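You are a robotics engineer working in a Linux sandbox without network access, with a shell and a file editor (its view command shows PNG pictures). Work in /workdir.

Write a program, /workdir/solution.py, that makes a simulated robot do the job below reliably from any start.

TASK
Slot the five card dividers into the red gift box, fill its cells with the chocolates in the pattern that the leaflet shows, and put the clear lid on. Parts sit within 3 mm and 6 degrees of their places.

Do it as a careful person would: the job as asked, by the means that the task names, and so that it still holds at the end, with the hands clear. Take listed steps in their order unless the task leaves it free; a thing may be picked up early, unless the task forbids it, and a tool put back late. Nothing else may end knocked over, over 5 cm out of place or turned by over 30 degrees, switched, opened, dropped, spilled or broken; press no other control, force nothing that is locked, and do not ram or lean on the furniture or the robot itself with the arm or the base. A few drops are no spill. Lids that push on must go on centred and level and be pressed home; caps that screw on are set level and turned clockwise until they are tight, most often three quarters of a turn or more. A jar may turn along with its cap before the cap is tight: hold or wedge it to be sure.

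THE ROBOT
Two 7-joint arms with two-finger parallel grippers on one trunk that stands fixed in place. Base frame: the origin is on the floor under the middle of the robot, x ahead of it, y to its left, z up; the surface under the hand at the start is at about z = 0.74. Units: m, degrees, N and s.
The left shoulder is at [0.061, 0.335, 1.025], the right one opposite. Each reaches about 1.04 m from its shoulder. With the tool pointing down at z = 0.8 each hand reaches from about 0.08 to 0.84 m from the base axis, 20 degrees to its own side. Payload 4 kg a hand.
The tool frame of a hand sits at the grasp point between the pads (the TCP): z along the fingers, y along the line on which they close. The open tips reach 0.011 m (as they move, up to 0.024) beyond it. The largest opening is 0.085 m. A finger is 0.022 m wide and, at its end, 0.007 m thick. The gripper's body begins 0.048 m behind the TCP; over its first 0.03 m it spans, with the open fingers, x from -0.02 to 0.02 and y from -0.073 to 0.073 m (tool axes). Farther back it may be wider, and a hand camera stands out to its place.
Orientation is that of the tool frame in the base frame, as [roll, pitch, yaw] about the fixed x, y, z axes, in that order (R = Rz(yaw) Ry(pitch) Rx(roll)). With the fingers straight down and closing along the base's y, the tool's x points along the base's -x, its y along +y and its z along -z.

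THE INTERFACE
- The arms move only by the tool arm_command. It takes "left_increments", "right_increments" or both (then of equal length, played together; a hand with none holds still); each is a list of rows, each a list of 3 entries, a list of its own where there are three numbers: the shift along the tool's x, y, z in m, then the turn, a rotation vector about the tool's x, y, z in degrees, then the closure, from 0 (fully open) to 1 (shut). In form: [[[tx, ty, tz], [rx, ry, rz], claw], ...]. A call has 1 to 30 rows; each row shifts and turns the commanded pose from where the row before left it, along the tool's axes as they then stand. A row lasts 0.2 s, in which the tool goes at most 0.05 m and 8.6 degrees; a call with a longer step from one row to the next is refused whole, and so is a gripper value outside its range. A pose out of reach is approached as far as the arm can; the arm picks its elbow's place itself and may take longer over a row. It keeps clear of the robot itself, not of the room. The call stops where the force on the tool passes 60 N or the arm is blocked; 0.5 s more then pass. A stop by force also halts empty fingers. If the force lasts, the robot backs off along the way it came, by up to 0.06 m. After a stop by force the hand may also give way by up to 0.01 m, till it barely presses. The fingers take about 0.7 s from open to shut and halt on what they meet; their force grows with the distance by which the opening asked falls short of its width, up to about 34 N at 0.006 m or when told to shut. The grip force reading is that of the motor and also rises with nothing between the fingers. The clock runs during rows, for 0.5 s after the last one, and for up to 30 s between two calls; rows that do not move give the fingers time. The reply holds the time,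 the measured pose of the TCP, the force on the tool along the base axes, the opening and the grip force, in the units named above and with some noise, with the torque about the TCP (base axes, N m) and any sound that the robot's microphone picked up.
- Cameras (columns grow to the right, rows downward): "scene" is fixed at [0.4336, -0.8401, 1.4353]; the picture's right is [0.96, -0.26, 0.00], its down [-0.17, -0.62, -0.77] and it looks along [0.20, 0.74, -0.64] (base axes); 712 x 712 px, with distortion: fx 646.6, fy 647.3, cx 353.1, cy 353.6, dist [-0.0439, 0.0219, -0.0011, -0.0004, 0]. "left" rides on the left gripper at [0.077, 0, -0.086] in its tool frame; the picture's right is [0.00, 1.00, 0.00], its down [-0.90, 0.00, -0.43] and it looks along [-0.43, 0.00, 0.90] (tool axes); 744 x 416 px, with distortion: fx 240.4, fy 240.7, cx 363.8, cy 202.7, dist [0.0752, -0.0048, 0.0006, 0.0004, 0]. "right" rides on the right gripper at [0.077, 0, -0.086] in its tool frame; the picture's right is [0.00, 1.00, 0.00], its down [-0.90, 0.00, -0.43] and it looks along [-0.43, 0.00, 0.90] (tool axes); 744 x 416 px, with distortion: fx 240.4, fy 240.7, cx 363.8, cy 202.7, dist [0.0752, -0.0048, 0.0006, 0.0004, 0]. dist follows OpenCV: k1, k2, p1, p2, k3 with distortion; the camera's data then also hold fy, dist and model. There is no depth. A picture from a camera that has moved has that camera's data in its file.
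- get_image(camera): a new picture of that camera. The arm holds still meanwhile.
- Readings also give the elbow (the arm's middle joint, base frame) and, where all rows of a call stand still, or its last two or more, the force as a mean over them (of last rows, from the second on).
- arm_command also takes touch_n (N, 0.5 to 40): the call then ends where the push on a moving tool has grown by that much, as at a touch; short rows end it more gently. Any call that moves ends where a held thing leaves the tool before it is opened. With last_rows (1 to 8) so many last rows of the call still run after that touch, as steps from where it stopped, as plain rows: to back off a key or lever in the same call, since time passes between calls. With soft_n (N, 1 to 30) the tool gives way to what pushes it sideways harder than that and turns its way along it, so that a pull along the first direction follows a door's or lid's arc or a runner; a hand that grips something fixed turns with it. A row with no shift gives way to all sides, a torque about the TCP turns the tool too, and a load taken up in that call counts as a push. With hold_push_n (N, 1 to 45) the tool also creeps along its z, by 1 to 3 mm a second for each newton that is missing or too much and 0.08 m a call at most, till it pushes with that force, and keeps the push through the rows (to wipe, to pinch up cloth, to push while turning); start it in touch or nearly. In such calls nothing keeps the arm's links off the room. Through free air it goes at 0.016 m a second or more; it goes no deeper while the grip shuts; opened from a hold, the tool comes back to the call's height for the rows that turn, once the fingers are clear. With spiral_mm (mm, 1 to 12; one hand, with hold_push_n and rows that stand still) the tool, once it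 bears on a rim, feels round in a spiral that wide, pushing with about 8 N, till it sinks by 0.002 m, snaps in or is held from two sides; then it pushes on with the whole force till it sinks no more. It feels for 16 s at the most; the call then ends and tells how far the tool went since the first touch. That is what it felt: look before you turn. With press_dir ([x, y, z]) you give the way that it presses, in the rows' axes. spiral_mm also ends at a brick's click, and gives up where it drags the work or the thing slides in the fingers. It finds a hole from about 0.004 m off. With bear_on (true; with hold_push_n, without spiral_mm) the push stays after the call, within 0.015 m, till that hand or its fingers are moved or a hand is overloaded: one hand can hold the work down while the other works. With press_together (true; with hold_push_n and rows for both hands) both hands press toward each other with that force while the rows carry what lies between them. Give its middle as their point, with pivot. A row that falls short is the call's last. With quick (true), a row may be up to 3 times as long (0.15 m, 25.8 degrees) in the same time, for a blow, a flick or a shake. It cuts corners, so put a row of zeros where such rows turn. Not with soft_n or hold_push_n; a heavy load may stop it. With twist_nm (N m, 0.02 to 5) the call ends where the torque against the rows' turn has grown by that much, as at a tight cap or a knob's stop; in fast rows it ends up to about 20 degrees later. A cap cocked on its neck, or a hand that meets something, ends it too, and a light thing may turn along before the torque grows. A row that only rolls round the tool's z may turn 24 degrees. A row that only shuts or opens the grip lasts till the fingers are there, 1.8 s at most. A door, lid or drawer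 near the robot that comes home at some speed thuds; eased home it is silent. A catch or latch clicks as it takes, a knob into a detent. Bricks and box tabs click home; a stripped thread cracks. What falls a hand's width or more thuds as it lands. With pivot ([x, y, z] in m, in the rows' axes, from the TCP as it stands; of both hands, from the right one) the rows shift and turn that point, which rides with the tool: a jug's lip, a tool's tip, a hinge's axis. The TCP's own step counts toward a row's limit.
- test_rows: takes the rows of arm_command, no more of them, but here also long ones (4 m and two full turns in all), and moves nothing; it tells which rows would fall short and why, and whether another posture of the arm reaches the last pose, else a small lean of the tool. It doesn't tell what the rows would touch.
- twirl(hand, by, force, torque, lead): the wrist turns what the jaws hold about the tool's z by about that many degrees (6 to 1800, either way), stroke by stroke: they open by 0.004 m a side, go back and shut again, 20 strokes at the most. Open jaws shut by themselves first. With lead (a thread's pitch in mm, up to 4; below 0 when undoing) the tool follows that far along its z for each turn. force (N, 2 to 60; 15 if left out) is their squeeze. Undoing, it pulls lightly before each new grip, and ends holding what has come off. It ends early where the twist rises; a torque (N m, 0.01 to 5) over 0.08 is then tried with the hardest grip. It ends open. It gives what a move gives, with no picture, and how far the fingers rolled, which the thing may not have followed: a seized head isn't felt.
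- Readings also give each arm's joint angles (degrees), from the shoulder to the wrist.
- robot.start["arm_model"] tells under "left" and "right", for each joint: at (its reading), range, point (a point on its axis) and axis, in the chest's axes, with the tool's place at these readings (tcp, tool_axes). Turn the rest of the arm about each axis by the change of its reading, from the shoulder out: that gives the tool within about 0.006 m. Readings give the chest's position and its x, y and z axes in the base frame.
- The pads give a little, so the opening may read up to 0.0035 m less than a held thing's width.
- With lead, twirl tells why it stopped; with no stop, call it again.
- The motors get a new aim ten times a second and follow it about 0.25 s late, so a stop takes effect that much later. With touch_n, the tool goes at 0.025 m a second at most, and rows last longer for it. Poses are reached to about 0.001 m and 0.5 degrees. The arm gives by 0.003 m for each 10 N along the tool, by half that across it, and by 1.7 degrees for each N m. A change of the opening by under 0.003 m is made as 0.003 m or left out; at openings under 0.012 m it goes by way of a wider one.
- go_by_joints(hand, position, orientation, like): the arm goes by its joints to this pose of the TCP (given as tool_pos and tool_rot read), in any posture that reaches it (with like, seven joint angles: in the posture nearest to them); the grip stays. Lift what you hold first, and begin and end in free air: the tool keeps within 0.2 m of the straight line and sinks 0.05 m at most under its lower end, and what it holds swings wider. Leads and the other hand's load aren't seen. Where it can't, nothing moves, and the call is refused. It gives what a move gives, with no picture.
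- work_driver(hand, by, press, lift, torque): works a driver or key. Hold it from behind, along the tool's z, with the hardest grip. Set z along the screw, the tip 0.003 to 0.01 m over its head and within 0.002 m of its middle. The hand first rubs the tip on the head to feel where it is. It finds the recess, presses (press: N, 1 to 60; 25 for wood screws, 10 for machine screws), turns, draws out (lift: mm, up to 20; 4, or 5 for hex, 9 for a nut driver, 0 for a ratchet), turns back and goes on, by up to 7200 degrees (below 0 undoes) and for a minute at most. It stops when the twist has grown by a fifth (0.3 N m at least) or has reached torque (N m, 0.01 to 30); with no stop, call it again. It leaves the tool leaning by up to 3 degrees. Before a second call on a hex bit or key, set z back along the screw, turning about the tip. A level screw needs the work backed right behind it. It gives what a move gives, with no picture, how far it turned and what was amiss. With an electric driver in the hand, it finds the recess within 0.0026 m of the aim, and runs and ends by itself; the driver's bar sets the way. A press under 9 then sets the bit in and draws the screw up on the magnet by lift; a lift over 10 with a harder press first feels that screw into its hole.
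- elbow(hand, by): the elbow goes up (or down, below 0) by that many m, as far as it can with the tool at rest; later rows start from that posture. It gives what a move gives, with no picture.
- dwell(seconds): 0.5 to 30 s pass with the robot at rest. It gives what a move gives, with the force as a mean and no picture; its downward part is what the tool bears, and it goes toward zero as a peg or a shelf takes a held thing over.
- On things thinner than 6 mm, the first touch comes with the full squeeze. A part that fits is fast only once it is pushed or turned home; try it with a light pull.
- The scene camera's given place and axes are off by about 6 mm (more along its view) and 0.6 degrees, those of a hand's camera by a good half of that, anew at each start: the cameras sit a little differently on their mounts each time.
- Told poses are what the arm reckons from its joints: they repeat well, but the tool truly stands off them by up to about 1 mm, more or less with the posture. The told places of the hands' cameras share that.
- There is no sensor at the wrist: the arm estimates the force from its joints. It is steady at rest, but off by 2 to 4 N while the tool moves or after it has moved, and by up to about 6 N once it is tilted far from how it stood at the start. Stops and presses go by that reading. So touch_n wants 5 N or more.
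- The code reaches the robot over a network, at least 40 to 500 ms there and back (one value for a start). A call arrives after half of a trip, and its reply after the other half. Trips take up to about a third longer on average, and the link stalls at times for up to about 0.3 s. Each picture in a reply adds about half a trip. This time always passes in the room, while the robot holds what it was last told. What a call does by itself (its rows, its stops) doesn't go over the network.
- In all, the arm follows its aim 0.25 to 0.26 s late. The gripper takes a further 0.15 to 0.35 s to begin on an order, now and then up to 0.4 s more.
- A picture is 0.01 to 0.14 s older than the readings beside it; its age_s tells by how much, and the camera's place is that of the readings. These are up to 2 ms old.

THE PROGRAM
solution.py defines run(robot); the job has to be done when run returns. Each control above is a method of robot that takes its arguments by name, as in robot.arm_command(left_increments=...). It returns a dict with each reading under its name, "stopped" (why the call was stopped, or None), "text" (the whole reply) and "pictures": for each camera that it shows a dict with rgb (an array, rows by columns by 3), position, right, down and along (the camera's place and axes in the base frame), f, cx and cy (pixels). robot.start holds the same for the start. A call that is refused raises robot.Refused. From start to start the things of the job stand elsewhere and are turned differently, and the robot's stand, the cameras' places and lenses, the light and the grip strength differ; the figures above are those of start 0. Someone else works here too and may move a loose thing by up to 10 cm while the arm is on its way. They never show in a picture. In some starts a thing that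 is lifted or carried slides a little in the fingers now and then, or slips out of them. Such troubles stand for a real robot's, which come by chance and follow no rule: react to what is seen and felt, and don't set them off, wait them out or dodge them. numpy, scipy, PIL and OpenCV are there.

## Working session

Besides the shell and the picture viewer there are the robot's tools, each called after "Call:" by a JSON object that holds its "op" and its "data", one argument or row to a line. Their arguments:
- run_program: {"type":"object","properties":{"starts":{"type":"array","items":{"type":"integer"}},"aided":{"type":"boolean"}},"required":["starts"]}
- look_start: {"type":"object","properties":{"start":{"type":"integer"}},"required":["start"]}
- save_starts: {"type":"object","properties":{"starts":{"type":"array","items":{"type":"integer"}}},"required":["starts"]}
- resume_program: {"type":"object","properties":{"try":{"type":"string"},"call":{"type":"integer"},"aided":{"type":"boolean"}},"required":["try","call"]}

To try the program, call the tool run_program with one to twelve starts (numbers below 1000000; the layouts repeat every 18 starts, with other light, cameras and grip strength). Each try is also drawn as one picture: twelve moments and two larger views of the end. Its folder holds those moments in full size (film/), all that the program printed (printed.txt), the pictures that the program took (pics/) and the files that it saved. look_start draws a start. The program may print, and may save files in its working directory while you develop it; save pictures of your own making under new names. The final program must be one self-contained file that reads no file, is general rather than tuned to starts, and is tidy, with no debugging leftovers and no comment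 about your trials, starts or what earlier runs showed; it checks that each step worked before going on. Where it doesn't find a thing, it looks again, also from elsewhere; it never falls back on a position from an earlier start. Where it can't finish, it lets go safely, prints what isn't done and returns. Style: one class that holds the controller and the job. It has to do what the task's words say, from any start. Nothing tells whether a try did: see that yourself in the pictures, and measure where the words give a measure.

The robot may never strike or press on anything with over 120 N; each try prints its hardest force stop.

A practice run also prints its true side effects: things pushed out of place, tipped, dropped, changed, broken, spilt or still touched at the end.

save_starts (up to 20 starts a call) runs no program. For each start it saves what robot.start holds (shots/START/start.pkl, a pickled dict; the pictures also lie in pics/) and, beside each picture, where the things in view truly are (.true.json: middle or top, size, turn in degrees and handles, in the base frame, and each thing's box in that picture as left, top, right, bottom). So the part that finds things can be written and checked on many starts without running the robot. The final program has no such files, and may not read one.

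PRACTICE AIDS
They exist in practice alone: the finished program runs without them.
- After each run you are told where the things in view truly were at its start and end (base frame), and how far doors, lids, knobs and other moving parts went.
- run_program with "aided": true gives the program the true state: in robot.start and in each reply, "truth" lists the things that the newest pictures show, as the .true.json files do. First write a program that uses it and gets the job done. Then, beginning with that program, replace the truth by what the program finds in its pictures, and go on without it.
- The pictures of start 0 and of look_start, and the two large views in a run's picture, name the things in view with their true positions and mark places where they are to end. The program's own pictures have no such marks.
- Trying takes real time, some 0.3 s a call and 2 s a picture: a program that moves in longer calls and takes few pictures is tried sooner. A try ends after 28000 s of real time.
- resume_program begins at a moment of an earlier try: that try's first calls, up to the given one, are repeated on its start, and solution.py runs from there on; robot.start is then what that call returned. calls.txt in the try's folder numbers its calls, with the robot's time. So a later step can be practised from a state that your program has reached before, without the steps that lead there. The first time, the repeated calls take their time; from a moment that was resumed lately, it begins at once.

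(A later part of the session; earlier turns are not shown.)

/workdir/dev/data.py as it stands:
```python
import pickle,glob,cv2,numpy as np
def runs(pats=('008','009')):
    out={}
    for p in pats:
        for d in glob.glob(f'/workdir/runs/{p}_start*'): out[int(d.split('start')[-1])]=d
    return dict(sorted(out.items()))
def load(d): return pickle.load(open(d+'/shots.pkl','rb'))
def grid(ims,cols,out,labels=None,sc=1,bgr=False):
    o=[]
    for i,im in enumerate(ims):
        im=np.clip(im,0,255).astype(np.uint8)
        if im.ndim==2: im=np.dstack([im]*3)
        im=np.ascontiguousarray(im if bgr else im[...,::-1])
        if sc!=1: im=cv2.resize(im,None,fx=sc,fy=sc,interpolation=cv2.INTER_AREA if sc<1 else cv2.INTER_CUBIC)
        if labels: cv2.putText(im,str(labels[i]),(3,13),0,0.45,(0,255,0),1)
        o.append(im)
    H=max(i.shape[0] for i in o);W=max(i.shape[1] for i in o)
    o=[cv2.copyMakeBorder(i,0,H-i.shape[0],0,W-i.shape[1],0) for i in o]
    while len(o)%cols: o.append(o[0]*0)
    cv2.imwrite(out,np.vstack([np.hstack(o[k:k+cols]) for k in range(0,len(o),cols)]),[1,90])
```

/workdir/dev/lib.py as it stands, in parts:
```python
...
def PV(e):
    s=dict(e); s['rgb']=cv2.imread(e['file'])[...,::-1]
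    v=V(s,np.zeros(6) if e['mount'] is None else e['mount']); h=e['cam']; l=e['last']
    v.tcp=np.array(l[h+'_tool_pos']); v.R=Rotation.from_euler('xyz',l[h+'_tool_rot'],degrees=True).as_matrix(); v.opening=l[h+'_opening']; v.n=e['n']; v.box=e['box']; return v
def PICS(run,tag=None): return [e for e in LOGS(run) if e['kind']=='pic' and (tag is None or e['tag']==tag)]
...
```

```bash
cd /workdir && sed -n 1,550p src/h_job.py
```

```text
# ---------------------------------------------------------------- the job

PATIENCE = 3600    # seconds
HOVER = TABLE + 0.10
PARK = {'left': (0.28, 0.44, 1.02, 200, 0), 'right': (0.28, -0.52, 1.02, -200, 0)}
SURVEY = {'left': [(0.40, 0.15, 1.02, 10, 0), (0.55, 0.08, 1.02, 0, 0), (0.66, 0.28, 1.02, 20, 5)],
          'right': [(0.40, -0.18, 1.02, -10, 0), (0.55, -0.2, 1.02, -15, 0), (0.66, -0.2, 1.0, -15, 10)]}
READING = [(0.70, y, z, -20, 25) for y, z in ((-0.32, 0.95), (-0.45, 0.95), (-0.2, 0.95), (-0.32, 1.0))]
PINCH, WIDE = 0.026, 0.044    # the opening on a chocolate, and on the way down to it
SQUEEZE = 0.022    # the opening asked for: it holds every kind, and dents none
TIPS_UNDER_MIDDLE = {'dark': 0.003, 'pink': 0.004, 'white': 0.005, 'gold': 0.003}
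PLAY = 0.003    # between each finger and a chocolate that they straddle
MEETING = {'left': (0.6, -0.08, 0.93), 'right': (0.6, 0.08, 0.93)}    # where this hand passes a divider on


class GiftBoxJob:
    """Drives one arm at a time through the job, and looks before and after every step."""

    def __init__(self, robot):
        self.robot = robot
        self.reading = robot.start
        self.hand = 'right'
        self.claw = {hand: 0.0 for hand in SIDE}
        self.mount = {}
        self.surveys = {}
        self.tried = []    # places that have been dealt with since the surveys were made
        self.box = self.leaflet = None
        self.rest = None    # where the last divider or the lid was taken from
        self.lost_at = None    # where a thing last left the fingers
        self.seated = []
        self.pushes = [0] * len(CELLS)
        self.to_do = ['the dividers', 'the chocolates', 'the lid']

    # ------------------------------------------------------------ moving

    def command(self, rows, **options):
        """Plays the rows on the working hand; tells why they were stopped, if they were."""
        for first in range(0, len(rows), 30):
            self.reading = self.robot.arm_command(**{self.hand + '_increments': rows[first:first + 30]}, **options)
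            if 'held thing' in (self.reading['stopped'] or ''):
                self.lost_at = self.read('tool_pos')
            if self.reading['stopped']:
                break
        return self.reading['stopped']

    def read(self, name):
        return np.array(self.reading[f'{self.hand}_{name}'])

    def axes(self):
        return Rotation.from_euler('xyz', self.read('tool_rot'), degrees=True).as_matrix()

    def pose(self):
        place, axes = self.read('tool_pos'), self.axes()
        roll = self.read('joint angles')[[4, 6]].sum()
        wound = yaw_of(place - SHOULDER[self.hand]) + SIDE[self.hand] * (180 - roll)
        yaw = wound + wrap(yaw_of(axes[:, 1]) - 90 - wound)
        return np.array([*place, yaw, np.degrees(np.arctan2(-axes[2, 0], -axes[2, 2]))])

    def move(self, goal, step=0.045):
        """Goes straight to the goal, also when a slip of the held thing ends a call on the way."""
        for _ in range(3):
            stop = self.command(way_rows(self.hand, self.pose(), self.axes(), goal, self.claw[self.hand], step))
            if not stop:
                return
            if 'held thing' not in stop:
                raise RuntimeError('the arm met something on its way')

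    def shift(self, by, step=0.045, **options):
        """Moves by this much in the base frame, without turning."""
        count = int(np.linalg.norm(by) / step) + 1
        row = [(np.array(by) @ self.axes() / count).tolist(), [0, 0, 0], self.claw[self.hand]]
        return self.command([row] * count, **options)

    def rise(self):
        for _ in range(3):
            if self.pose()[2] > HOVER - 0.012 or not self.shift(UP * (HOVER - self.pose()[2]), step=0.02):
                return

    def by_joints(self, place, orientation, like):
        """Goes to a pose in the posture nearest to these joint angles; false if the arm cannot."""
        with suppress(self.robot.Refused):
            self.reading = self.robot.go_by_joints(hand=self.hand, position=list(place), like=np.float64(like).tolist(),
                                                   orientation=np.float64(orientation).tolist())
            return not self.reading['stopped']
        return False

    def untwist(self):
        """Brings a flipped wrist or a wound-up shoulder, high above the table, back to its usual posture."""
        self.by_joints([0.45, 0.25 * SIDE[self.hand], 1.0], [180, 0, 0], [0, 35, 0, 90, 0, 55, 0])

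    def travel(self, goal):
        """Goes to the goal by way of a height at which nothing is in the way."""
        joints = self.read('joint angles')
        twisted = abs(joints[0]) > 100 or joints[1] < -25 or joints[5] < 0
        if twisted and abs(goal[4]) < 25 and self.pose()[2] > HOVER - 0.015:
            self.move(np.array([0.45, 0.05 * SIDE[self.hand], 1.0, self.pose()[3], 0]))
            self.untwist()
        if np.linalg.norm((goal - self.pose())[:2]) > 0.012 or np.abs(goal - self.pose())[3:].max() > 12:
            self.rise()
            if abs(goal - self.pose())[3] > 25:    # a hand that leans far is brought up before it turns
                for end in (self.pose(), goal):
                    if USUAL_TILT < abs(end[4]) < 70:
                        self.move(raised(np.append(end[:4], 25 * np.sign(end[4])), HOVER))
            self.move(raised(goal, HOVER))
            if goal[2] >= HOVER:
                return
        self.move(goal)

    def reach_over(self, pose, height):
        """Goes to this height over a pose, as exactly as may be; false if the arm does not get there."""
        goal = raised(pose, pose[2] + height)
        for _ in range(4):
            miss = abs(goal - self.pose())
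            if miss[:2].max() < 0.00055 and miss[2] < 0.003 and miss[3:].max() < 0.35:
                return True
            self.travel(goal)
        miss = abs(goal - self.pose())
        return miss[:3].max() < 0.004 and miss[3:].max() < 3

    def lower(self, z, force=6, step=0.004):
        """Goes down to z; true if a touch stops the hand first. An early touch has to be felt twice."""
        for _ in range(2):
            stop = self.shift(UP * (z - self.pose()[2]), step=step, touch_n=force)
            if self.pose()[2] < z + 0.005:
                break
        return bool(stop)

    def jaws(self, opening):
        claw = float(np.clip(1 - opening / FULL_OPENING, 0, 1))
        if claw != self.claw[self.hand]:
            self.claw[self.hand] = claw
            self.command([[[0, 0, 0], [0, 0, 0], claw]])

    def holds(self, width):
        squeezing = self.read('opening') > FULL_OPENING * (1 - self.claw[self.hand]) + 0.001
        return squeezing and max(width - 0.006, width / 2) < self.read('opening') < min(width + 0.008, 1.9 * width)

    def park(self):
        self.travel(np.array(PARK[self.hand], float))

    def use(self, hand):
        """Makes this the working hand, with the other out of its way and its camera calibrated."""
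        if hand != self.hand:
            self.park()
            self.hand = hand
        if hand not in self.mount:
            self.calibrate()

    # ------------------------------------------------------------ looking

    def look(self, pose=None):
        if self.reading['t'] > self.robot.start['t'] + PATIENCE:
            raise RuntimeError('too many attempts came to nothing')
        if pose is not None:
            self.travel(np.array(pose, float))
        picture = self.robot.get_image(camera=self.hand)['pictures'][self.hand]
        return make_view(picture, self.read('tool_pos'), self.axes(), self.read('opening'),
                         self.mount.get(self.hand, np.zeros(6)))

    def survey(self, offset=0.0):
        """Takes new pictures of the working hand's side of the table."""
        self.surveys[self.hand] = [self.look(np.add(pose, [offset, offset, 0, 0, 0])) for pose in SURVEY[self.hand]]
        self.tried = [place for place in self.tried if place[1] * SIDE[self.hand] < -0.1]
        return self.surveys[self.hand]

    def overview(self):
        return [view for views in self.surveys.values() for view in views]

    def search(self, spot, side, hint):
        """Yields the hint, then what spot(views) finds; surveys anew, from elsewhere, when that runs out."""
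        if hint is not None:
            yield hint
        for hand, offset in ((None, 0), (side, 0.02), (OTHER[side], 0.02), (side, -0.05)):
            if hand:
                self.use(hand)
                self.jaws(FULL_OPENING)
                self.survey(offset)
            for place in spot(self.overview()):
                known = any(np.linalg.norm(place[:2] - old[:2]) < 0.016 for old in self.tried)
                if not (known or self.leaflet and behind_sheet(self.leaflet, place[:3])):
                    self.tried.append(place[:3])
                    yield place

    def calibrate(self):
        """Finds the box, and from three views of it how the working hand's camera sits on its mount."""
        for offset in (0.0, 0.03, -0.05, 0.0):
            box = rough_box(self.survey(offset))
            box = self.box if box is None else box
            if box is None:
                continue
            bearing = yaw_of(box[:3] - SHOULDER[self.hand])
            yaws = bearing + SIDE[self.hand] * np.array([30, 105, 180])
            views = [self.look([*(box[:3] + 0.03 * heading(yaw) + 0.11 * UP), yaw, 0]) for yaw in yaws]
            box, mount = fit_mount(views, box)
            if box is not None:
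                self.mount[self.hand] = mount
                self.keep_box(box)
                for view in self.surveys[self.hand]:
                    set_mount(view, mount)
                return
        raise RuntimeError('the box was not found')

    def keep_box(self, box):
        if self.box is not None:
            box[3] = self.box[3] + wrap(box[3] - self.box[3], 180)
        self.box = box

    def see_box(self, view):
        """Brings the box's pose up to date; false if it took more than this picture to find it."""
        box = fit_box(view, self.box)
        if box is not None:
            self.keep_box(box)
            return True
        for offset in (None, 0.0, 0.04):
            box = rough_box([view] if offset is None else self.survey(offset))
            if box is not None:
                view = self.look(np.array([*box[:2], HOVER, *self.view_of(box[:3])[3:]]))
                box = fit_box(view, box, (20, 12, 6, 3, 2))
            if box is not None:
                self.keep_box(box)
                return False
        raise RuntimeError('the box was lost from sight')

    def approach(self, pose):
        """Stops just above a pose over the box; gives it trued to the box as seen from there, or None."""
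        before = self.box
        self.travel(raised(pose, pose[2] + 0.025))
        if not self.see_box(self.look()):
            return None
        error = in_box(self.box, (pose[:3] - before[:3]) @ turned(before[3])) - pose[:3]
        pose = pose + [*error[:2], 0, 0, 0]
        return pose if np.linalg.norm(error) < 0.008 and self.reach_over(pose, 0.025) else None

    def stance(self, point, hand=None):
        """The most upright way to put the fingertips at a point, turning the hand as little as may be."""
        hand = hand or self.hand
        now = self.pose()[3] if hand == self.hand else PARK[hand][3]
        for tilt in sorted(range(-35, 26, 5), key=abs):
            poses = [reachable(hand, hand_pose(point, now + turn, tilt, PINCH)) for turn in range(0, 360, 15)]
            if poses := [pose for pose in poses if pose is not None]:
                return min(poses, key=lambda pose: abs(pose[3] - now))
        return None

    def view_of(self, point):
        """A pose that has the camera about straight over a point."""
        pose = self.stance(point)
        yaw, tilt = self.pose()[3:] if pose is None else pose[3:]
        camera = tool_axes(yaw, tilt) @ [0.077, 0, -0.086]
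        return np.array([*(point - camera * np.clip(1 + tilt / 30, 0, 1))[:2], HOVER, yaw, tilt])

    def read_pattern(self):
        self.use('right')
        self.jaws(FULL_OPENING)
        readings = [read_leaflet(view) for view in self.surveys['right']]
        for pose in READING:
            self.leaflet = read_leaflet(self.look(pose))
            if self.leaflet and any(other and other.pattern == self.leaflet.pattern for other in readings):
                return
            readings.append(self.leaflet)
        raise RuntimeError('the leaflet could not be read')

    # ------------------------------------------------------------ dividers and lid

    def slot_pose(self, bar, slot):
        x, y, yaw = slot
        return np.append(in_box(self.box, [x, y, bar.seat]), self.box[3] + yaw)

    def bar_grip(self, bar, pose, slot, hands=tuple(SIDE)):
        """The hand and pose that can take a bar from where it stands to its slot with the least lean."""
        goal, grips = self.slot_pose(bar, slot), []
        for hand, tilt, turn in product(hands, range(-36, 31, 3), range(0, 360, 15 if bar is RIBBON else 180)):
            down = UP * (bar.bite - corner_drop(tilt) * (1 if bar is RIBBON else 0.6))
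            pick = reachable(hand, hand_pose(pose[:3] - down, pose[3] + turn, tilt, bar.jaws[1]))
            if pick is None:
                continue
            for flip in (0, 180):
                put = reachable(hand, hand_pose(goal[:3] - down, goal[3] + turn + flip, tilt, bar.jaws[1]))
                if put is not None:
                    cost = abs(tilt) + 8 * (hand != self.hand) + abs(wrap(turn, 90)) / 10 + abs(put[3] - pick[3]) / 100
                    grips.append((cost, hand, pick))
        return min(grips, key=lambda grip: grip[0])[1:] if grips else (None, None)

    def take_bar(self, bar, slot, hint):
        """Finds a bar and grips it; gives the hand's pose in the bar's frame, or None."""
        def spot(views):
            return [pose for pose in rough_bars(views, bar) if bar is RIBBON or beyond(self.box, BOX_OUTSIDE, pose) > 0]

        for pose in self.search(spot, 'left', hint):
            for reach in (0.012, 0.005, 0.005, 0.005):
                hand, grip = self.bar_grip(bar, pose, slot)
                if hand is None:
                    break
                self.use(hand)
                self.jaws(FULL_OPENING)
                view = self.look(backed(grip, bar.stand_off))
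                seen = trace_bar(view, bar, pose, reach)
                note('lying', bar.name, seen and seen.pose * [1e3, 1e3, 1e3, 1], seen and seen.whole, seen and seen.excess * 1e3)
                if not seen or seen.whole and abs(seen.excess) > 0.027:
                    break
                if seen.whole and abs(seen.excess) > 0.007:    # it is higher or lower than was thought
                    seen.pose[:3] += (view.eye - seen.pose[:3]) * seen.excess / (bar.length + seen.excess)
                moved, pose = np.linalg.norm((seen.pose - pose)[:3]), seen.pose
                if moved < 0.004 and (hold := self.grip_bar(bar, pose, slot, bar.jaws[0])) is not None:
                    self.rest = pose
                    return hold
        return None

    def grip_bar(self, bar, pose, slot, opening):
        """Closes on the bar at this pose; gives the hand's pose in the bar's frame, or None."""
        grip = self.bar_grip(bar, pose, slot, [self.hand])[1]
        if grip is None:
            return None
        self.jaws(opening)
        if self.reach_over(grip, 0.025) and self.lower(grip[2]):
            note('touch', (self.pose()[2] - grip[2]) * 1e3)
            self.shift(UP * 0.002)
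        if self.pose()[2] < grip[2] + 0.005:
            self.jaws(0)
            note('bite', bar.name, self.read('opening') * 1e3, grip)
            if self.holds(bar.jaws[1]):
                return np.append((self.pose()[:3] - pose[:3]) @ turned(pose[3]), self.pose()[3:] - [pose[3], 0])
            self.jaws(opening)
        self.shift(UP * 0.06)
        return None

    def without_seated(self, views):
        """The pictures, with the dividers that are in their slots left out."""
        for view, (bar, slot) in product(views, self.seated):
            corners = product((-bar.length / 2, bar.length / 2), (-0.003, 0.003), (-bar.depth, 0.001))
            hide(view, in_box(self.slot_pose(bar, slot), list(corners)))
        return views

    def take_stray(self, bar, slot, offset):
        """Picks up a divider that has fallen; gives the hand's pose in its frame, or None."""
        self.jaws(FULL_OPENING)
        for pose in rough_strays(self.without_seated(self.survey(offset)), bar, self.lost_at):
            hand, over = self.bar_grip(bar, pose, slot)
            if hand is None:
                continue
            self.use(hand)
            self.jaws(FULL_OPENING)
            views = [self.look(backed(over, 0.085) + [*(side * heading(over[3] + 90)), 0, 0])
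                     for side in (0.06, 0, -0.06)]
            card = fit_stray(self.without_seated(views), bar, pose)
            if card:
                self.lost_at = card.middle
                return (self.take_by_faces if abs(card.top[2]) > 0.6 else self.take_by_edges)(bar, slot, card)
        return None

    def take_by_faces(self, bar, slot, card):
        """Grips a divider that stands askew; the fingers right it, but its slope stays."""
        upper, slope = card.top * np.sign(card.top[2]), np.degrees(np.arcsin(card.along[2]))
        for along in np.array([0, 0.36, -0.36]) * bar.length:
            place = card.middle + along * card.along + upper * [0.25, 0.25, 0.5] * bar.depth
            opening = bar.jaws[0] + np.linalg.norm(upper[:2]) * bar.depth
            hold = self.grip_bar(bar, np.append(place, yaw_of(card.along)), slot, opening)
            if hold is None:
                continue
            if card.top[2] < 0:    # it is upside down, and is tipped over to be taken by its edges
                self.jaws(bar.jaws[0])
                self.shift(0.016 * self.axes()[:, 1], step=0.004, touch_n=6)
                return None
            hold[:3] = Rotation.from_euler('y', slope, degrees=True).apply(hold[:3])
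            hold += [along, 0, -bar.depth * (1 - upper[2]), 0, -slope * heading(hold[3])[0]]
            return hold
        return None

    def pinch(self, bar, grip, width):
        """Closes on the edges of a flat divider; true if the ground kept the fingertips from going round them."""
        self.jaws(bar.depth + 0.008)
        touched = self.reach_over(grip, 0.03) and self.lower(grip[2], step=0.002)
        shallow = touched or self.pose()[2] > grip[2] + 0.0015
        note('edge height', (self.pose()[2] - grip[2]) * 1e3, grip, shallow)
        if self.pose()[2] < grip[2] + 0.008 + corner_drop(grip[4]):
            if shallow:    # the fingertips have to bear on the ground, or they climb on the card
                self.shift(-0.003 * UP)
            self.jaws(width + 0.002)
            self.jaws(width - 0.0018)
            note('edges', self.read('opening') * 1e3, self.read('grasp_force'))
        if not self.holds(width):
            self.jaws(bar.depth + 0.008)
        return shallow

    def take_by_edges(self, bar, slot, card):
        """Grips a divider that lies flat by its edges, near an end, and passes it to the other hand."""
        arm, width, grips = bar.length / 2 - 0.014, bar.depth * np.linalg.norm(card.top[:2]), []
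        for hand, way in product(SIDE, (card.along, -card.along)):
            tips = card.middle - way * arm - UP * (0.005 + abs(card.top[2]) * bar.depth / 2)
            poses = [reachable(hand, hand_pose(tips, yaw_of(way), tilt, width))
                     for tilt in sorted(range(-30, 31, 3), key=abs)]
            if self.bar_grip(bar, np.array([*MEETING[hand], 50 * SIDE[hand]]), slot, [OTHER[hand]])[0]:
                grips += [(hand, pose) for pose in poses if pose is not None][:1]
        for hand, grip in sorted(grips, key=lambda grip: abs(grip[1][4]) + 8 * (grip[0] != self.hand)):
            self.use(hand)
            shallow = self.pinch(bar, grip, width)
            if not self.holds(width):
                continue
            on_rack = hand_pose(np.array([-arm - 0.012, 0, -0.009]), 0, grip[4], width)
            rest = self.carry_pose(self.rest, on_rack) if shallow and self.rest is not None else None
            if rest is not None:    # its end stands out over the rack, where the fingertips can go round it
                self.lost_at, side = self.rest, np.sign(card.top @ heading(grip[3] + 90))
                self.put_back(bar, on_rack)
                card = SimpleNamespace(middle=self.rest[:3] - 0.012 * heading(rest[3]) - 0.009 * UP,
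                                       along=heading(rest[3]), top=side * heading(rest[3] + 90))
                self.pinch(bar, rest - [0, 0, 0.005, 0, 0], bar.depth)
            return self.hand_over(bar, slot, card) if self.holds(width) else None
        return None

    def hand_over(self, bar, slot, card):
        """Holds the divider that is gripped by its edges out upright, and takes it with the other hand."""
        giver, pick, hold = self.hand, self.pose(), None
        middle, along, top = np.array([card.middle - pick[:3], card.along, card.top]) @ self.axes()
        bearing, roll = yaw_of(MEETING[giver] - SHOULDER[giver]), 90 * np.sign(top[1])
        self.travel(reachable(giver, np.array([0.45, 0.05 * SIDE[giver], 1.0, bearing - roll, 0])))
        posture = [-bearing * SIDE[giver], 59, 0, 119, 0, -88, -roll * SIDE[giver]]
        if self.by_joints(MEETING[giver], [roll, 0, bearing + roll], posture) and self.holds(bar.depth):
            place = self.read('tool_pos') + self.axes() @ middle + UP * bar.depth / 2
            pose, self.hand = np.append(place, yaw_of(self.axes() @ along)), OTHER[giver]
            note('meeting', pose, self.reading[giver + '_joint angles'], self.reading[giver + '_elbow'])
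            hold = self.grip_bar(bar, pose, slot, 0.03)
            self.hand = giver
            if hold is not None:
                self.jaws(0.035)
                self.shift(-0.04 * heading(bearing))
            self.hand = OTHER[giver]
            self.shift(0.25 * heading(90 * SIDE[self.hand]))
            self.hand = giver
        self.untwist()
        if hold is not None:
            self.use(OTHER[giver])
        elif self.holds(bar.depth) and self.reach_over(pick, 0.025):
            self.lower(pick[2])
            self.jaws(bar.depth + 0.008)
        return hold

    def carry_pose(self, goal, hold):
        """The hand's pose that has the held bar at the goal, either way round; None if out of reach."""
        poses = [reachable(self.hand, np.array([*in_box(end, hold[:3]), end[3] + hold[3], hold[4]]), 0.012)
                 for end in (goal, goal + [0, 0, 0, 180])]
        now = self.pose()[3]
        return min((pose for pose in poses if pose is not None), key=lambda pose: abs(pose[3] - now), default=None)

    def line_up(self, bar, slot, hold, nudge):
        """Brings the held bar just over its slot; gives the hand's height when it is home, or None."""
        for looks in range(7):
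            goal = self.slot_pose(bar, slot)
            home = self.carry_pose(np.append(in_box(goal, nudge), goal[3]), hold)
            if home is None:
                return None
            miss = abs(raised(home, home[2] + 0.03) - self.pose())
            if not (self.reach_over(home, 0.03) and self.holds(bar.jaws[1])):
                return None
            if looks and miss[:3].max() < 0.0025 and miss[3] < 1.5:
                return home[2]
            view, hand = self.look(), self.pose()
            frame = np.append(hand[:3] - turned(hand[3] - hold[3]) @ hold[:3], hand[3] - hold[3])
            seen = trace_bar(view, bar, frame, 0.006)
            note('held', bar.name, seen and (seen.pose - frame) * [1e3, 1e3, 1e3, 1], seen and seen.whole, seen and seen.excess * 1e3)
            if seen:
                hold[:3], hold[3] = (hand[:3] - seen.pose[:3]) @ turned(seen.pose[3]), hand[3] - seen.pose[3]
            self.see_box(view)
        return None

    def slot_in(self, bar, slot, hold):
        """Lowers the held bar into its slot and lets it go there; false if it will not go in."""
        for aside in (0, 0.0012, -0.0012):
            home = self.line_up(bar, slot, hold, (0, aside, 0))
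            if home is None:
                return False
            for slide in (0, 0.002, -0.004):    # an end that has come down on the rim is eased off it
                if slide:
                    self.shift(UP * 0.006)
                    self.shift(slide * heading(self.slot_pose(bar, slot)[3]), step=0.002)
                self.lower(home + bar.stop)
                note('seat', bar.name, (self.pose()[2] - home) * 1e3, self.read('ft_force'))
                if self.pose()[2] < home + max(0.0065, bar.stop + 0.0015):
                    if bar is RIBBON:
                        self.lower(home - 0.01, 15, step=0.001)
                    self.jaws(bar.jaws[0])
                    return True
            self.rise()
        return False

    def press_home(self, bar, slot):
        """Pushes a divider down to its seat with shut fingers; false if it stays high."""
        yaw, tilt = self.pose()[3:]
        pose = hand_pose(self.slot_pose(bar, slot)[:3] + UP * (0.0015 + corner_drop(tilt)), yaw, tilt, 0)
        self.shift(UP * 0.022)
        self.jaws(0)
        if self.reach_over(pose, 0.022):
            self.lower(pose[2])
        note('pressed', bar.name, (self.pose()[2] - pose[2]) * 1e3, self.read('ft_force'))
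        return self.pose()[2] < pose[2] + 0.002

    def put_back(self, bar, hold):
        rest = None if self.rest is None else self.carry_pose(self.rest, hold)
        if rest is None or not self.reach_over(rest, 0.03):
            raise RuntimeError(f'the {bar.name} could be neither fitted nor put back')
        self.lower(rest[2] - 0.003)
        self.jaws(max(bar.jaws[0], self.read('opening') + 0.008))
        self.rise()

    def bar_in_place(self, bar, slot):
        """Looks at a slot from above; gives whether its bar sits well, and where a bar is seen there."""
        self.rise()
        self.jaws(FULL_OPENING)
        view = self.look()
        if bar is not RIBBON and not self.see_box(view):    # a lid that is on hides the box's outline
            view = self.look(raised(self.stance(self.slot_pose(bar, slot)[:3]), HOVER))
        goal = self.slot_pose(bar, slot)
        seen = trace_bar(view, bar, goal, 0.008)
        note('after', bar.name, seen and np.append((seen.pose - goal)[:3] @ turned(goal[3]) * 1e3, (seen.pose - goal)[3]), seen and seen.whole, seen and seen.excess * 1e3)
        if seen is None:
            return False, None
        miss = abs(seen.pose - goal) / (2 if bar is RIBBON else 1)    # the box may slide with the pressed lid
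        return miss[:2].max() < 0.0035 and miss[3] < 3 and seen.excess < 0.007, seen.pose

    def fit_bar(self, bar, slot):
        """Takes a bar and puts it into its slot, until it is seen to sit there."""
        hint = self.lost_at = None
        for attempt in range(12):
            self.rise()
            if self.lost_at is None or bar is RIBBON or attempt == 6:
                hold = self.take_bar(bar, slot, hint)
            else:
                hold = self.take_stray(bar, slot, 0.02 * (attempt % 3 - 1))
            hint = None
            if hold is None:
                self.lost_at = self.box if self.lost_at is None else self.lost_at
                continue
            self.lost_at = self.slot_pose(bar, slot)
            placed = self.slot_in(bar, slot, hold)
            if not placed and self.holds(bar.jaws[1]):
                self.put_back(bar, hold)
                hint = self.lost_at = self.rest
                continue
            down = placed and (bar is RIBBON or self.press_home(bar, slot))
            sits, hint = self.bar_in_place(bar, slot)
            if sits and down:
                self.seated.append((bar, slot))
                return
            if hint is not None:
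                self.lost_at = hint
        raise RuntimeError(f'the {bar.name} could not be fitted')

    # ------------------------------------------------------------ chocolates

    def lid(self):
        poses = [pose for pose in rough_bars(self.overview(), RIBBON)
                 if beyond(self.box, BOX_FLANGE, pose) > 0.03 and not behind_sheet(self.leaflet, pose[:3])]
```

```bash
cd /workdir && sed -n 550,845p src/h_job.py; ls runs | tail -5; cat dev/lib.py | head -80
```

```text
                 if beyond(self.box, BOX_FLANGE, pose) > 0.03 and not behind_sheet(self.leaflet, pose[:3])]
        return poses[0] if poses else None

    def hand_for(self, *points):
        """The hand that gets to all these points with the least lean."""
        def cost(hand):
            poses = [self.stance(point, hand) for point in points]
            leans = [60 if pose is None else abs(pose[4]) for pose in poses]
            return max(leans) + 40 * (poses[0] is None) + 8 * (hand != self.hand)
        return min(SIDE, key=cost)

    def off_cells(self, point):
        return np.linalg.norm((in_box(self.box, CELLS) - point)[:, :2], axis=1).min() > 0.009

    def examine(self, kind, point):
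        """The chocolate at about this point, from three close pictures; None if there is none."""
        pose = self.stance(point)
        if pose is None:
            return None
        self.jaws(FULL_OPENING)
        views = [self.look(self.view_of(point))]
        pose = backed(pose, HOVER - pose[2])
        views += [self.look(pose + [*(side * heading(pose[3] + 90)), 0, 0]) for side in (0.045, -0.045)]
        chocolate = fit_chocolate(views, kind, point)
        chocolate.views = views
        note('examine', kind, point, chocolate.middle * 1e3, chocolate.axis, chocolate.score)
        height = chocolate.middle[2] - TABLE
        perched = height > (0.024 if self.off_cells(chocolate.middle) else 0.031)
        loose = perched or beyond(self.box, BOX_OUTSIDE, chocolate.middle) > 0.005
        return chocolate if loose and height < 0.044 and is_chocolate(views[0], chocolate) else None

    def find_chocolate(self, kind, cell, hint):
        def spot(views):
            lid, found = self.lid(), rough_chocolates(views)
            looks = [kind, 'dark'] if kind == 'white' else [kind]    # an upturned truffle shows its brown cup
            places = [one.middle for look in looks for one in found if one.kind == look and -0.52 < one.middle[1] < 0.46
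                      and self.off_cells(one.middle)
                      and not (look == 'pink' and lid is not None and beyond(lid, LID_SIZE, one.middle) < 0)]
            return sorted(places, key=lambda place: beyond(self.box, BOX_OUTSIDE, place) < 0.003)

        for point in self.search(spot, 'right', hint):
            self.use(self.hand_for(point, cell))
            if chocolate := self.examine(kind, point):
                return chocolate
        raise LookupError(f'no more {kind} chocolates were found')

    def over_cell(self, cell, tilt, held):
        """The pose from which a chocolate, held at this point of the tool, drops into the cell."""
        now, poses = self.pose()[3], []
        for turn in range(0, 360, 15):
            axes = tool_axes(self.box[3] + turn, tilt)
            z = TABLE + BOX_RIM + 0.0012 - tip_reach(PINCH) * axes[2, 2] + corner_drop(tilt)
            pose = reachable(self.hand, np.array([*(cell - axes @ held)[:2], z, self.box[3] + turn, tilt]))
            if pose is not None:
                poses.append((abs(wrap(turn - 45, 90)) + abs(pose[3] - now) / 12, pose))
        return min(poses, key=lambda found: found[0])[1] if poses else None

    def chocolate_grip(self, chocolate, cell):
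        """The pose to take a chocolate in, and the tilt to set it down in if it cannot go straight to its cell."""
        middle, axis, now = chocolate.middle, chocolate.axis, self.pose()[3]
        under = TIPS_UNDER_MIDDLE[chocolate.kind]
        room = room_plan(chocolate.views, middle[2] - under, self.lid())
        leans, grips = np.degrees(np.arccos(np.clip(axis[2], -1, 1))), []
        for tilt in range(-35, 26, 5) if leans < 20 else range(-60, 31, 5):
            direct = leans < 20 and abs(tilt) <= 20 and self.over_cell(cell, tilt, UP * 0.02) is not None
            for yaw in yaw_of(axis) + np.arange(0, 360, 10):
                axes = tool_axes(yaw, tilt)
                pose = reachable(self.hand, hand_pose(middle + under * axes[:, 2], yaw, tilt, PINCH))
                if pose is None:
                    continue
                put = np.clip(tilt + np.degrees(np.arctan2(axis @ heading(yaw), axis[2])), -62, 30)
                lean = np.degrees(np.arccos(np.clip((tool_axes(yaw, put) @ axes.T @ axis)[2], -1, 1)))
                if lean > max(35, leans - 60):    # it would not come to stand, nor roll over
                    put, lean = tilt, max(leans, 90)
                cost = abs(tilt) / 10 if direct else 2.5 + (abs(tilt) + abs(put)) / 100 + lean / 20
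                cost += 10 * ramp(abs(axis @ axes[:, 1]), 0.3, 0.6)
                cost += 800 * crowding(room, self.leaflet, pose, hand_shape(WIDE), 0.005) + abs(pose[3] - now) / 300
                grips.append((cost, pose, None if direct else put))
        note('grip', *min(grips, key=lambda grip: grip[0]) if grips else '')
        return min(grips, key=lambda grip: grip[0])[1:] if grips else (None, None)

    def lift(self, chocolate, opening):
        """Lifts a gripped chocolate; gives the place of its middle in the tool's frame, or None."""
        held = (chocolate.middle - self.pose()[:3]) @ self.axes() * [1, 0, 1]
        note('gripped', self.read('opening') * 1e3, held * 1e3)
        if not self.holds(PINCH):
            self.jaws(opening)
        self.rise()
        return held if self.holds(PINCH) else None

    def take_chocolate(self, chocolate, grip):
        self.jaws(WIDE)
        if self.reach_over(grip, 0.03) and self.lower(grip[2]):
            note('touch', (self.pose()[2] - grip[2]) * 1e3)
            self.shift(UP * 0.002)
        if self.pose()[2] < grip[2] + 0.011:
            self.jaws(SQUEEZE)
        return self.lift(chocolate, WIDE)

    def set_down(self, held, tilt, cell):
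        """Puts the held chocolate on a free spot from which it is easy to get to its cell."""
        room = room_plan(self.overview(), TABLE + 0.005, self.lid())
        spots = np.dstack([PLAN, np.full(room.shape, TABLE + MIDDLE)])[::12, ::12].reshape(-1, 3)
        spots = spots[(room_at(room, spots) > 0.045) & (beyond(self.box, BOX_FLANGE, spots) > 0.05)]
        bringer, now, shape = self.hand_for(cell), self.pose(), hand_shape(WIDE)
        spots = spots[abs(np.linalg.norm((spots - SHOULDER[bringer])[:, :2], axis=1) - 0.5) < 0.17]
        spots = sorted(spots, key=lambda spot: np.linalg.norm(spot - now[:3]) + np.linalg.norm(spot - cell))
        for lean, spot in product((tilt, tilt / 2), spots):
            poses = [reachable(self.hand, np.array([*(spot - tool_axes(yaw, lean) @ held), yaw, lean]))
                     for yaw in range(0, 360, 20)]
            poses = [pose for pose in poses if pose is not None and not crowding(room, self.leaflet, pose, shape, 0.02)]
            if not poses:
                continue
            pose = min(poses, key=lambda pose: abs(pose[3] - now[3]))
            view = self.look(backed(pose, 0.09))
            if not self.holds(PINCH):
                return None
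            rgb, clear = colours_at(view, spot + lattice(0.024, 0.003, LEVEL)[:, None])
            note('stage', pose, np.sum(clear * (likeness(rgb, 'wood') < 0.5)), clear.mean())
            if np.sum(clear * (likeness(rgb, 'wood') < 0.5)) < 25 and self.reach_over(pose, 0.025):
                if self.lower(pose[2] - 0.006):
                    note('touch', (self.pose()[2] - pose[2]) * 1e3)
                    self.shift(UP * 0.001)
                self.jaws(WIDE)
                self.rise()
                return spot
        raise RuntimeError('there is no free spot to set a chocolate down on')

    def drop_in(self, index, held):
        """Lets the held chocolate go just over its cell, unless something is in the way there."""
        for _ in range(4):
            pose = self.over_cell(in_box(self.box, CELLS[index]), round(self.pose()[4] / 5) * 5, held)
            if pose is None or not self.holds(PINCH):
                return
            pose = self.approach(pose)
            if pose is not None and self.holds(PINCH):
                if self.lower(pose[2]):
                    note('touch', (self.pose()[2] - pose[2]) * 1e3)
                    self.shift(UP * 0.0015)
                if self.pose()[2] < pose[2] + 0.004:
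                    note('release', index, (self.pose() - pose) * [1e3, 1e3, 1e3, 1, 1], pose[4])
                    self.jaws(self.read('opening') + 0.0025)
                    self.jaws(PINCH + 0.007)
                self.rise()
                return

    def bring(self, index, hint):
        """Brings a chocolate to an empty cell; gives where it is if it got only part of the way."""
        cell = in_box(self.box, CELLS[index])
        for _ in range(8):
            chocolate = self.find_chocolate(self.leaflet.pattern[index], cell, hint)
            grip, put = self.chocolate_grip(chocolate, cell)
            held = None if grip is None else self.take_chocolate(chocolate, grip)
            hint = chocolate.middle if grip is not None and hint is None else None
            if held is not None and put is not None:
                hint = self.set_down(held, put, cell)
            elif held is not None:
                self.drop_in(index, held)
                return self.set_down(held, grip[4], cell) if self.holds(PINCH) else None
        return hint

    def crown_pose(self, point, across, opening):
        """The pose with the fingertips just clear of the box about a point, closing along the given yaw."""
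        self.use(self.hand_for(point))
        span = opening / 2 + 0.009
        corners = in_box(np.append(point, across), list(product((-span, span), (-0.012, 0.012), [0])))
        floor = BOX_RIM if beyond(self.box, BOX_INSIDE, corners).max() > 0 else LONG.seat
        poses = [reachable(self.hand, hand_pose(np.append(point[:2], TABLE + floor + 0.0013 + corner_drop(tilt)),
                                                across + turn, tilt, opening))
                 for tilt in range(-30, 26, 3) for turn in (90, -90)]
        now = self.pose()[3]
        return min((pose for pose in poses if pose is not None),
                   key=lambda pose: abs(pose[4]) + abs(pose[3] - now) / 100, default=None)

    def centre(self, chocolate, cell, extra):
        """Straddles the top of a chocolate and pushes it to the middle of its cell, without a squeeze."""
        way = (cell - chocolate.middle) * [1, 1, 0]
        opening = 2 * (girth(chocolate.kind, BOX_RIM - BOX_FLOOR) + PLAY)
        pose = self.crown_pose(chocolate.middle, yaw_of(way), opening)
        self.jaws(opening)
        if pose is not None and (pose := self.approach(pose)) is not None and not self.lower(pose[2]):
            if abs(self.pose()[2] - pose[2]) > 0.0006:
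                self.lower(pose[2])
            gap = self.read('opening')
            tips = self.pose()[:3] + tip_reach(gap) * self.axes()[:, 2]
            slack = gap / 2 - girth(chocolate.kind, tips[2] - TABLE - BOX_FLOOR)
            end = pose[:3] + way + (slack + extra) * unit(way)
            note('centre', (self.pose() - pose) * [1e3, 1e3, 1e3, 1, 1], pose[4], (tips[2] - TABLE) * 1e3, slack * 1e3, extra * 1e3)
            for _ in range(2):
                if (end - self.pose()[:3]) @ unit(way) > 0.0006:
                    self.shift((end - self.pose()[:3]) * [1, 1, 0], step=0.002)
            note('pushed', (self.pose()[:3] - end) * 1e3, self.read('ft_force'))
        self.rise()

    def take_out(self, chocolate, cell, turn):
        """Lifts a chocolate out of a cell, gripped as low as the dividers allow; gives where it was set down."""
        way, loose = heading(self.box[3] + turn), 2 * RADIUS
        point = chocolate.middle + way * ((cell - chocolate.middle) @ way)
        grip = self.crown_pose(point, self.box[3] + turn, loose)
        self.jaws(WIDE)
        if grip is None or not self.reach_over(grip, 0.03):
            return None
        self.lower(grip[2])
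        self.jaws(loose)
        for inward in (way, -way):    # the finger at the box's rim has to get inside it
            if beyond(self.box, BOX_INSIDE, cell - 0.03 * inward) > 0:
                self.shift(0.005 * inward, step=0.002)
        self.lower(hand_pose(UP * (TABLE + LONG.seat - 0.001 + corner_drop(grip[4])), *grip[3:], loose)[2])
        self.jaws(SQUEEZE)
        if not self.holds(PINCH):    # a dome is narrower up there
            self.jaws(SQUEEZE - 0.0032)
        held = self.lift(chocolate, loose)
        return None if held is None else self.set_down(held, grip[4], cell)

    def look_into(self, index):
        """The middle of a cell's floor, and the chocolate that is seen in it."""
        self.jaws(FULL_OPENING)
        for _ in range(4):
            cell = in_box(self.box, CELLS[index])
            view = self.look(self.view_of(cell))
            if self.see_box(view) and np.linalg.norm(in_box(self.box, CELLS[index]) - cell) < 0.015:
                cell = in_box(self.box, CELLS[index])
                return cell, cell_content(view, cell)
        raise RuntimeError('the cells could not be seen')

    def fill_cell(self, index):
        """Works on a cell till its chocolate stands in the middle of it; true if it did so already."""
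        kind, hint, pushed, extra = self.leaflet.pattern[index], None, np.zeros(3), 0.0
        for steps in range(12):
            cell, content = self.look_into(index)
            note('cell', index, kind, content and (content.kind, content.upright), content and (content.middle - cell)[:2] @ turned(self.box[3])[:2, :2] * 1e3)
            off = None if content is None else (content.middle - cell) * [1, 1, 0]
            if content is None or content.kind is None and steps % 3 == 2:    # twice there was nothing to take out
                hint = self.bring(index, hint)
            elif content.kind != kind or not content.upright:
                spot = self.take_out(content, cell, 90 * steps)
                hint = None if content.upright else spot
            elif np.linalg.norm(off) > 0.002 + 0.0001 * self.pushes[index] + 0.0004 * (steps == 0):
                extra, pushed = np.clip(extra - 0.6 * off @ pushed, -0.0025, 0.0025), -unit(off)
                self.pushes[index] += 1
                self.centre(content, cell, extra)
            else:
                return steps == 0
        return False

    def fill_box(self):
        """Goes through the cells until a whole round finds nothing left to do."""
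        order = sorted(range(len(CELLS)), key=lambda index: list(BODY).index(self.leaflet.pattern[index]))
        for _ in range(6):
            done, trouble = 0, 'the chocolates would not stay in their places'
            for index in order:
                try:
                    done += self.fill_cell(index)
                except LookupError as missing:    # it may turn up in a wrong cell
                    note('NOTFOUND', str(missing))
                    trouble = str(missing)
            if done == len(CELLS):
                return
        raise RuntimeError(trouble)

    # ------------------------------------------------------------ the whole

    def work(self):
        self.use('left')
        for bar, slot in SLOTS:
            self.fit_bar(bar, slot)
        self.to_do.remove('the dividers')
        self.read_pattern()
        self.fill_box()
        self.to_do.remove('the chocolates')
        self.fit_bar(RIBBON, (0, 0, 90))
        self.to_do.remove('the lid')
        self.park()

    def let_go(self):
        """Lowers whatever the working hand holds till it rests, opens, and goes clear."""
        if self.holds(float(self.read('opening'))):
            self.lower(TABLE + 0.026)
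            self.jaws(self.read('opening') + 0.01)
        self.rise()
        self.park()


def run(robot):
    job = GiftBoxJob(robot)
    try:
        job.work()
    except (RuntimeError, robot.Refused) as trouble:
        print(f"Not done: {', '.join(job.to_do) or 'moving the hand clear'}, because {trouble}.")
        with suppress(RuntimeError, robot.Refused):
            job.let_go()
046_start2029
046_start2030
046_start2031
046_start2032
046_start2033
import sys,glob; sys.path.insert(0,'/workdir/dev')
from data import *
exec(''.join(open(f).read() for f in sorted(glob.glob('/workdir/src/*.py'))))
def V(s,mount=np.zeros(6)):
    h=s['cam']; l=s['last']
    v=make_view(s,np.array(l[h+'_tool_pos']),Rotation.from_euler('xyz',l[h+'_tool_rot'],degrees=True).as_matrix(),l[h+'_opening'],mount); v.tag=s.get('tag'); v.truth=s.get('truth'); return v
def tbox(s):
    t=[t for t in s['truth'] if 'box' in t['name']]; return np.array([*t[0]['centre'][:2],0.74,t[0]['yaw']]) if t else None
def berr(b,t): return None if b is None else np.round([*(b[:3]-t[:3])*1e3,wrap(b[3]-t[3],180)],1)
np.set_printoptions(suppress=True,linewidth=200)
def LOGS(run):
    d=run if run.startswith('/') else '/workdir/runs/'+run
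    L=pickle.load(open(d+'/log.pkl','rb'))
    for e in L: e['dir']=d
    for e,f in zip([e for e in L if e['kind']=='pic'][::-1],sorted([f for f in glob.glob(d+'/pics/*.png') if '/000_' not in f],key=lambda f:-int(f.split('/')[-1].split('_')[0]))): e['file']=f
    return L
def PV(e):
    s=dict(e); s['rgb']=cv2.imread(e['file'])[...,::-1]
    v=V(s,np.zeros(6) if e['mount'] is None else e['mount']); h=e['cam']; l=e['last']
    v.tcp=np.array(l[h+'_tool_pos']); v.R=Rotation.from_euler('xyz',l[h+'_tool_rot'],degrees=True).as_matrix(); v.opening=l[h+'_opening']; v.n=e['n']; v.box=e['box']; return v
def PICS(run,tag=None): return [e for e in LOGS(run) if e['kind']=='pic' and (tag is None or e['tag']==tag)]
def PN(run,n): return PV([e for e in PICS(run) if e['n']>=n][0])
def show(run,ns,cols=3,sc=0.8,crop=None,mask=False):
    ims=[];lab=[]
    for n in ns:
        v=PN(run,n); im=v.rgb.copy()
        if mask: im[cv2.morphologyEx(v.clear,cv2.MORPH_GRADIENT,np.ones((2,2)))>0]=(0,255,255)
        ims.append(im if crop is None else im[crop[1]:crop[3],crop[0]:crop[2]]); lab.append('%d %s'%(v.n,v.tag))
    grid(ims,cols,'/workdir/v/a.jpg',lab,sc)

NOTES=[]
def note(*a): NOTES.append(a)
def cells(items,cols=6,sc=1.3,half=0.04):
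    """Top-down close-ups of (run, n, cell index) with the fitted content."""
    ims=[];lab=[]
    for run,n,i in items:
        v=PN(run,n); b=fit_box(v,v.box); b=v.box if b is None else b; k=int(half/0.0004)
        g=np.dstack([*np.meshgrid(np.arange(-k,k)*0.0004,-np.arange(-k,k)*0.0004),np.full((2*k,2*k),MIDDLE)])+CELLS[i]
        im=np.ascontiguousarray(colours_at(v,in_box(b,g))[0]); c=cell_content(v,in_box(b,CELLS[i])); cv2.drawMarker(im,(k,k),(0,255,0),cv2.MARKER_CROSS,8)
        if c: o=(c.middle-in_box(b,CELLS[i]))@turned(b[3])/0.0004; cv2.circle(im,(int(k+o[0]),int(k-o[1])),34,(0,255,255) if c.upright else (255,0,0),1)
        ims.append(im); lab.append('%s %d %s'%(run[9:],v.n,[round(float(x),2) for x in NOTES[-1] if not isinstance(x,str)]))
    grid(ims,cols,'/workdir/v/a.jpg',lab,sc)
def exams(run):
    """(kind, note args, two views) of each examine call."""
    P=[];out=[]
    for e in LOGS(run):
        if e['kind']=='pic' and e['tag']=='examine': P.append(e)
        if e['kind']=='note' and e['args'][0]=='examine': out.append((e['args'][1],e['args'],P[-2:]))
    return out
def closeup(v,p,half=0.028):
    s=unit(p-v.eye); a=unit(np.cross(v.axes[:,1],s)); k=np.arange(-100,100)*half/100
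    return np.ascontiguousarray(colours_at(v,p+np.dstack(np.meshgrid(k,k))@np.array([a,np.cross(s,a)]))[0])
```

```bash
cd /workdir && for r in 043 045 046; do for d in runs/$r*/ ; do :; done; done; ls runs/046* | head -20; grep -h "held lid" runs/04[56]*/*/notes.txt runs/04[56]*/notes.txt 2>/dev/null | head -90
```

```text
runs/046_start2022:
calls.txt
film
film.png
log.pkl
notes.txt
pics
printed.txt
solution.py

runs/046_start2023:
calls.txt
film
film.png
log.pkl
notes.txt
pics
printed.txt
solution.py

746 held lid [-0.1, 1.0, 0.0, 3.7] True 3.6
748 held lid [0.09, -0.1, 0.0, 0.062] True 2.4
563 held lid [-1.164, 0.744, 0.0, 0.088] True 2.9
618 held lid [-0.178, 0.024, 0.0, -0.276] True 2.4
611 held lid [0.69, 0.351, 0.0, 0.568] False -38.3
548 held lid [1.38, 0.304, 0.0, 0.096] True 2.0
585 held lid [0.896, 0.386, 0.0, -0.111] True 3.1
642 held lid [-0.5, -2.0, 0.0, 1.9] True 2.9
644 held lid [0.007, -0.284, 0.0, -0.028] True 3.4
596 held lid [-0.044, -0.95, 0.0, 0.169] True 2.3
602 held lid [-0.277, -0.612, 0.0, 0.092] True 2.2
723 held lid [0.316, 0.857, 0.0, -0.214] False 2.4
551 held lid [-1.329, -0.004, 0.0, -0.208] True 2.5
614 held lid [0.071, -0.7, 0.0, 0.021] True 3.1
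626 held lid [-0.858, -0.056, 0.0, -0.15] True 1.9
566 held lid [0.807, 0.057, 0.0, 0.276] True 1.3
528 held lid [-0.312, 0.428, 0.0, 0.027] True 2.3
542 held lid [-0.448, 0.375, 0.0, -0.179] True 1.6
617 held lid [16.6, -43.0, 0.0, -0.2] True -85.6
620 held lid [-0.882, 1.361, 0.0, 0.325] True -82.9
636 held lid [0.775, -0.455, 0.0, 1.136] True -80.8
652 held lid [1.9, -0.9, 0.0, 1.0] True -81.6
701 held lid [15.4, -40.5, 0.0, 0.0] True -84.1
704 held lid [1.2, -4.6, 0.0, 0.1] True -92.5
709 held lid [0.298, -0.263, 0.0, -0.178] True -92.8
726 held lid [-1.6, 6.2, 0.0, 0.8] True -77.0
731 held lid [1.6, -4.6, 0.0, 0.1] True -86.1
733 held lid [-1.3, 4.6, 0.0, -0.1] True -77.1
736 held lid [1.3, -3.9, 0.0, 0.1] True -85.2
738 held lid [-1.8, 3.9, 0.0, -0.1] True -77.2
741 held lid [1.3, -2.5, 0.0, 0.2] True -82.3
743 held lid [0.101, 0.405, 0.0, -0.072] True -81.3
770 held lid [-0.536, -0.608, 0.0, -0.07] True 0.088
671 held lid [-0.174, 0.255, 0.0, -0.203] True 2.5
579 held lid [-0.277, -0.723, 0.0, -0.221] True 3.5
591 held lid [0.279, 0.68, 0.0, 0.129] True 2.0
651 held lid [3.5, 30.5, 0.0, 6.4] True -51.5
657 held lid [-1.0, -28.7, 0.0, -0.1] False -50.6
660 held lid [0.675, -0.777, 0.0, -0.03] False -50.5
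675 held lid [-0.514, 0.557, 0.0, -1.092] False -49.4
691 held lid [-0.126, -0.006, 0.0, -0.916] False -49.1
723 held lid [-1.1, 0.4, 0.0, 5.3] True 1.6
725 held lid [0.17, -0.199, 0.0, 0.159] True 1.9
750 held lid [-0.996, 0.137, 0.0, -0.284] True 2.1
537 held lid [0.7, -3.6, 0.0, -0.0] True 2.8
540 held lid [0.315, -0.252, 0.0, -0.43] True 3.0
```

```bash
cd /workdir/dev && cat > t_lid.py <<'E'
from lib import *
items=[('046_start2027',617),('046_start2027',701),('046_start2027',770),('046_start2031',651),('046_start2031',657),('046_start2031',723)]
ims=[];lab=[]
for r,n in items:
    P=[e for e in PICS(r) if e['n']<=n][-1]; v=PV(P)
    im=v.rgb.copy(); im[cv2.morphologyEx(v.clear,cv2.MORPH_GRADIENT,np.ones((2,2)))>0]=(0,255,255)
    ims.append(im[60:416,120:620]); lab.append('%s %d %s'%(r[9:],v.n,np.round(Rotation.from_matrix(v.R).as_euler('xyz',degrees=True))))
grid(ims,3,'/workdir/v/a.jpg',lab,1.1)
E
python t_lid.py; grep -n "lid" ../runs/046_start2027/notes.txt | head -30;  grep -n "lid" ../runs/046_start2031/notes.txt | head -30
```

```text
153:603 lying lid [865.3, 130.3, 771.0, 127.0] True 1.0
154:605 lying lid [865.1, 130.3, 771.0, 127.0] True 1.0
155:611 bite lid 30.9 [0.9, 0.1, 0.8, 157.0, -21.0]
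156:617 held lid [16.6, -43.0, 0.0, -0.2] True -85.6
157:620 held lid [-0.882, 1.361, 0.0, 0.325] True -82.9
158:625 seat lid 16.3 [1.0, -0.4, -1.1]
159:629 seat lid 14.3 [1.9, 0.1, -1.1]
160:633 seat lid 14.0 [1.1, 0.3, -1.1]
161:636 held lid [0.775, -0.455, 0.0, 1.136] True -80.8
162:640 seat lid 12.5 [2.5, 0.6, -0.1]
163:644 seat lid 10.9 [2.7, -0.1, -0.9]
164:648 seat lid 10.8 [0.8, -0.4, 0.1]
165:652 held lid [1.9, -0.9, 0.0, 1.0] True -81.6
166:657 seat lid 8.9 [1.1, -0.1, -0.3]
167:661 seat lid 8.8 [1.2, 0.4, 0.1]
168:665 seat lid 8.8 [0.8, 0.4, 1.6]
169:675 lying lid [844.8, 159.5, 771.0, 130.8] True -20.4
170:678 lying lid [833.8, 167.4, 732.4, 130.8] True 31.3
171:686 lying lid [838.2, 167.0, 771.0, 130.8] True 1.1
172:688 lying lid [838.1, 166.6, 771.0, 130.9] True 1.1
173:696 bite lid 30.9 [0.8, 0.2, 0.8, 160.9, -15.0]
174:701 held lid [15.4, -40.5, 0.0, 0.0] True -84.1
175:704 held lid [1.2, -4.6, 0.0, 0.1] True -92.5
176:709 held lid [0.298, -0.263, 0.0, -0.178] True -92.8
177:713 seat lid 17.2 [1.1, 0.0, -0.6]
178:717 seat lid 13.6 [1.5, 0.7, -0.8]
179:721 seat lid 11.6 [1.0, 0.9, -0.8]
180:726 held lid [-1.6, 6.2, 0.0, 0.8] True -77.0
181:731 held lid [1.6, -4.6, 0.0, 0.1] True -86.1
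182:733 held lid [-1.3, 4.6, 0.0, -0.1] True -77.1
160:638 lying lid [819.5, 250.6, 771.0, 37.8] True 1.1
161:640 lying lid [818.4, 250.7, 771.0, 37.9] True 1.3
162:645 bite lid 30.7 [0.8, 0.3, 0.8, 142.9, -12.0]
163:651 held lid [3.5, 30.5, 0.0, 6.4] True -51.5
164:657 held lid [-1.0, -28.7, 0.0, -0.1] False -50.6
165:660 held lid [0.675, -0.777, 0.0, -0.03] False -50.5
166:664 seat lid 17.4 [-1.8, 1.2, 0.4]
167:668 seat lid 17.4 [-2.2, -0.1, 1.5]
168:672 seat lid 17.1 [-0.8, 0.3, 2.4]
169:675 held lid [-0.514, 0.557, 0.0, -1.092] False -49.4
170:680 seat lid 17.0 [-1.4, 0.1, 1.1]
171:684 seat lid 16.8 [-1.1, 1.1, 0.5]
172:688 seat lid 16.6 [-0.8, 0.6, 1.3]
173:691 held lid [-0.126, -0.006, 0.0, -0.916] False -49.1
174:694 seat lid 17.0 [-1.6, 1.7, 1.0]
175:698 seat lid 16.6 [-0.2, 0.4, 2.8]
176:702 seat lid 16.8 [-0.8, 1.8, 2.1]
177:711 lying lid [814.7, 254.8, 771.0, 28.7] True 1.6
178:713 lying lid [813.9, 254.4, 771.0, 28.7] True 0.747
179:717 bite lid 30.7 [0.8, 0.3, 0.8, 193.7, -9.0]
180:723 held lid [-1.1, 0.4, 0.0, 5.3] True 1.6
181:725 held lid [0.17, -0.199, 0.0, 0.159] True 1.9
182:726 seat lid -0.589 [-0.2, 2.0, 2.2]
183:732 after lid [0.572, -0.814, 0.0, -0.063] True 3.0
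```

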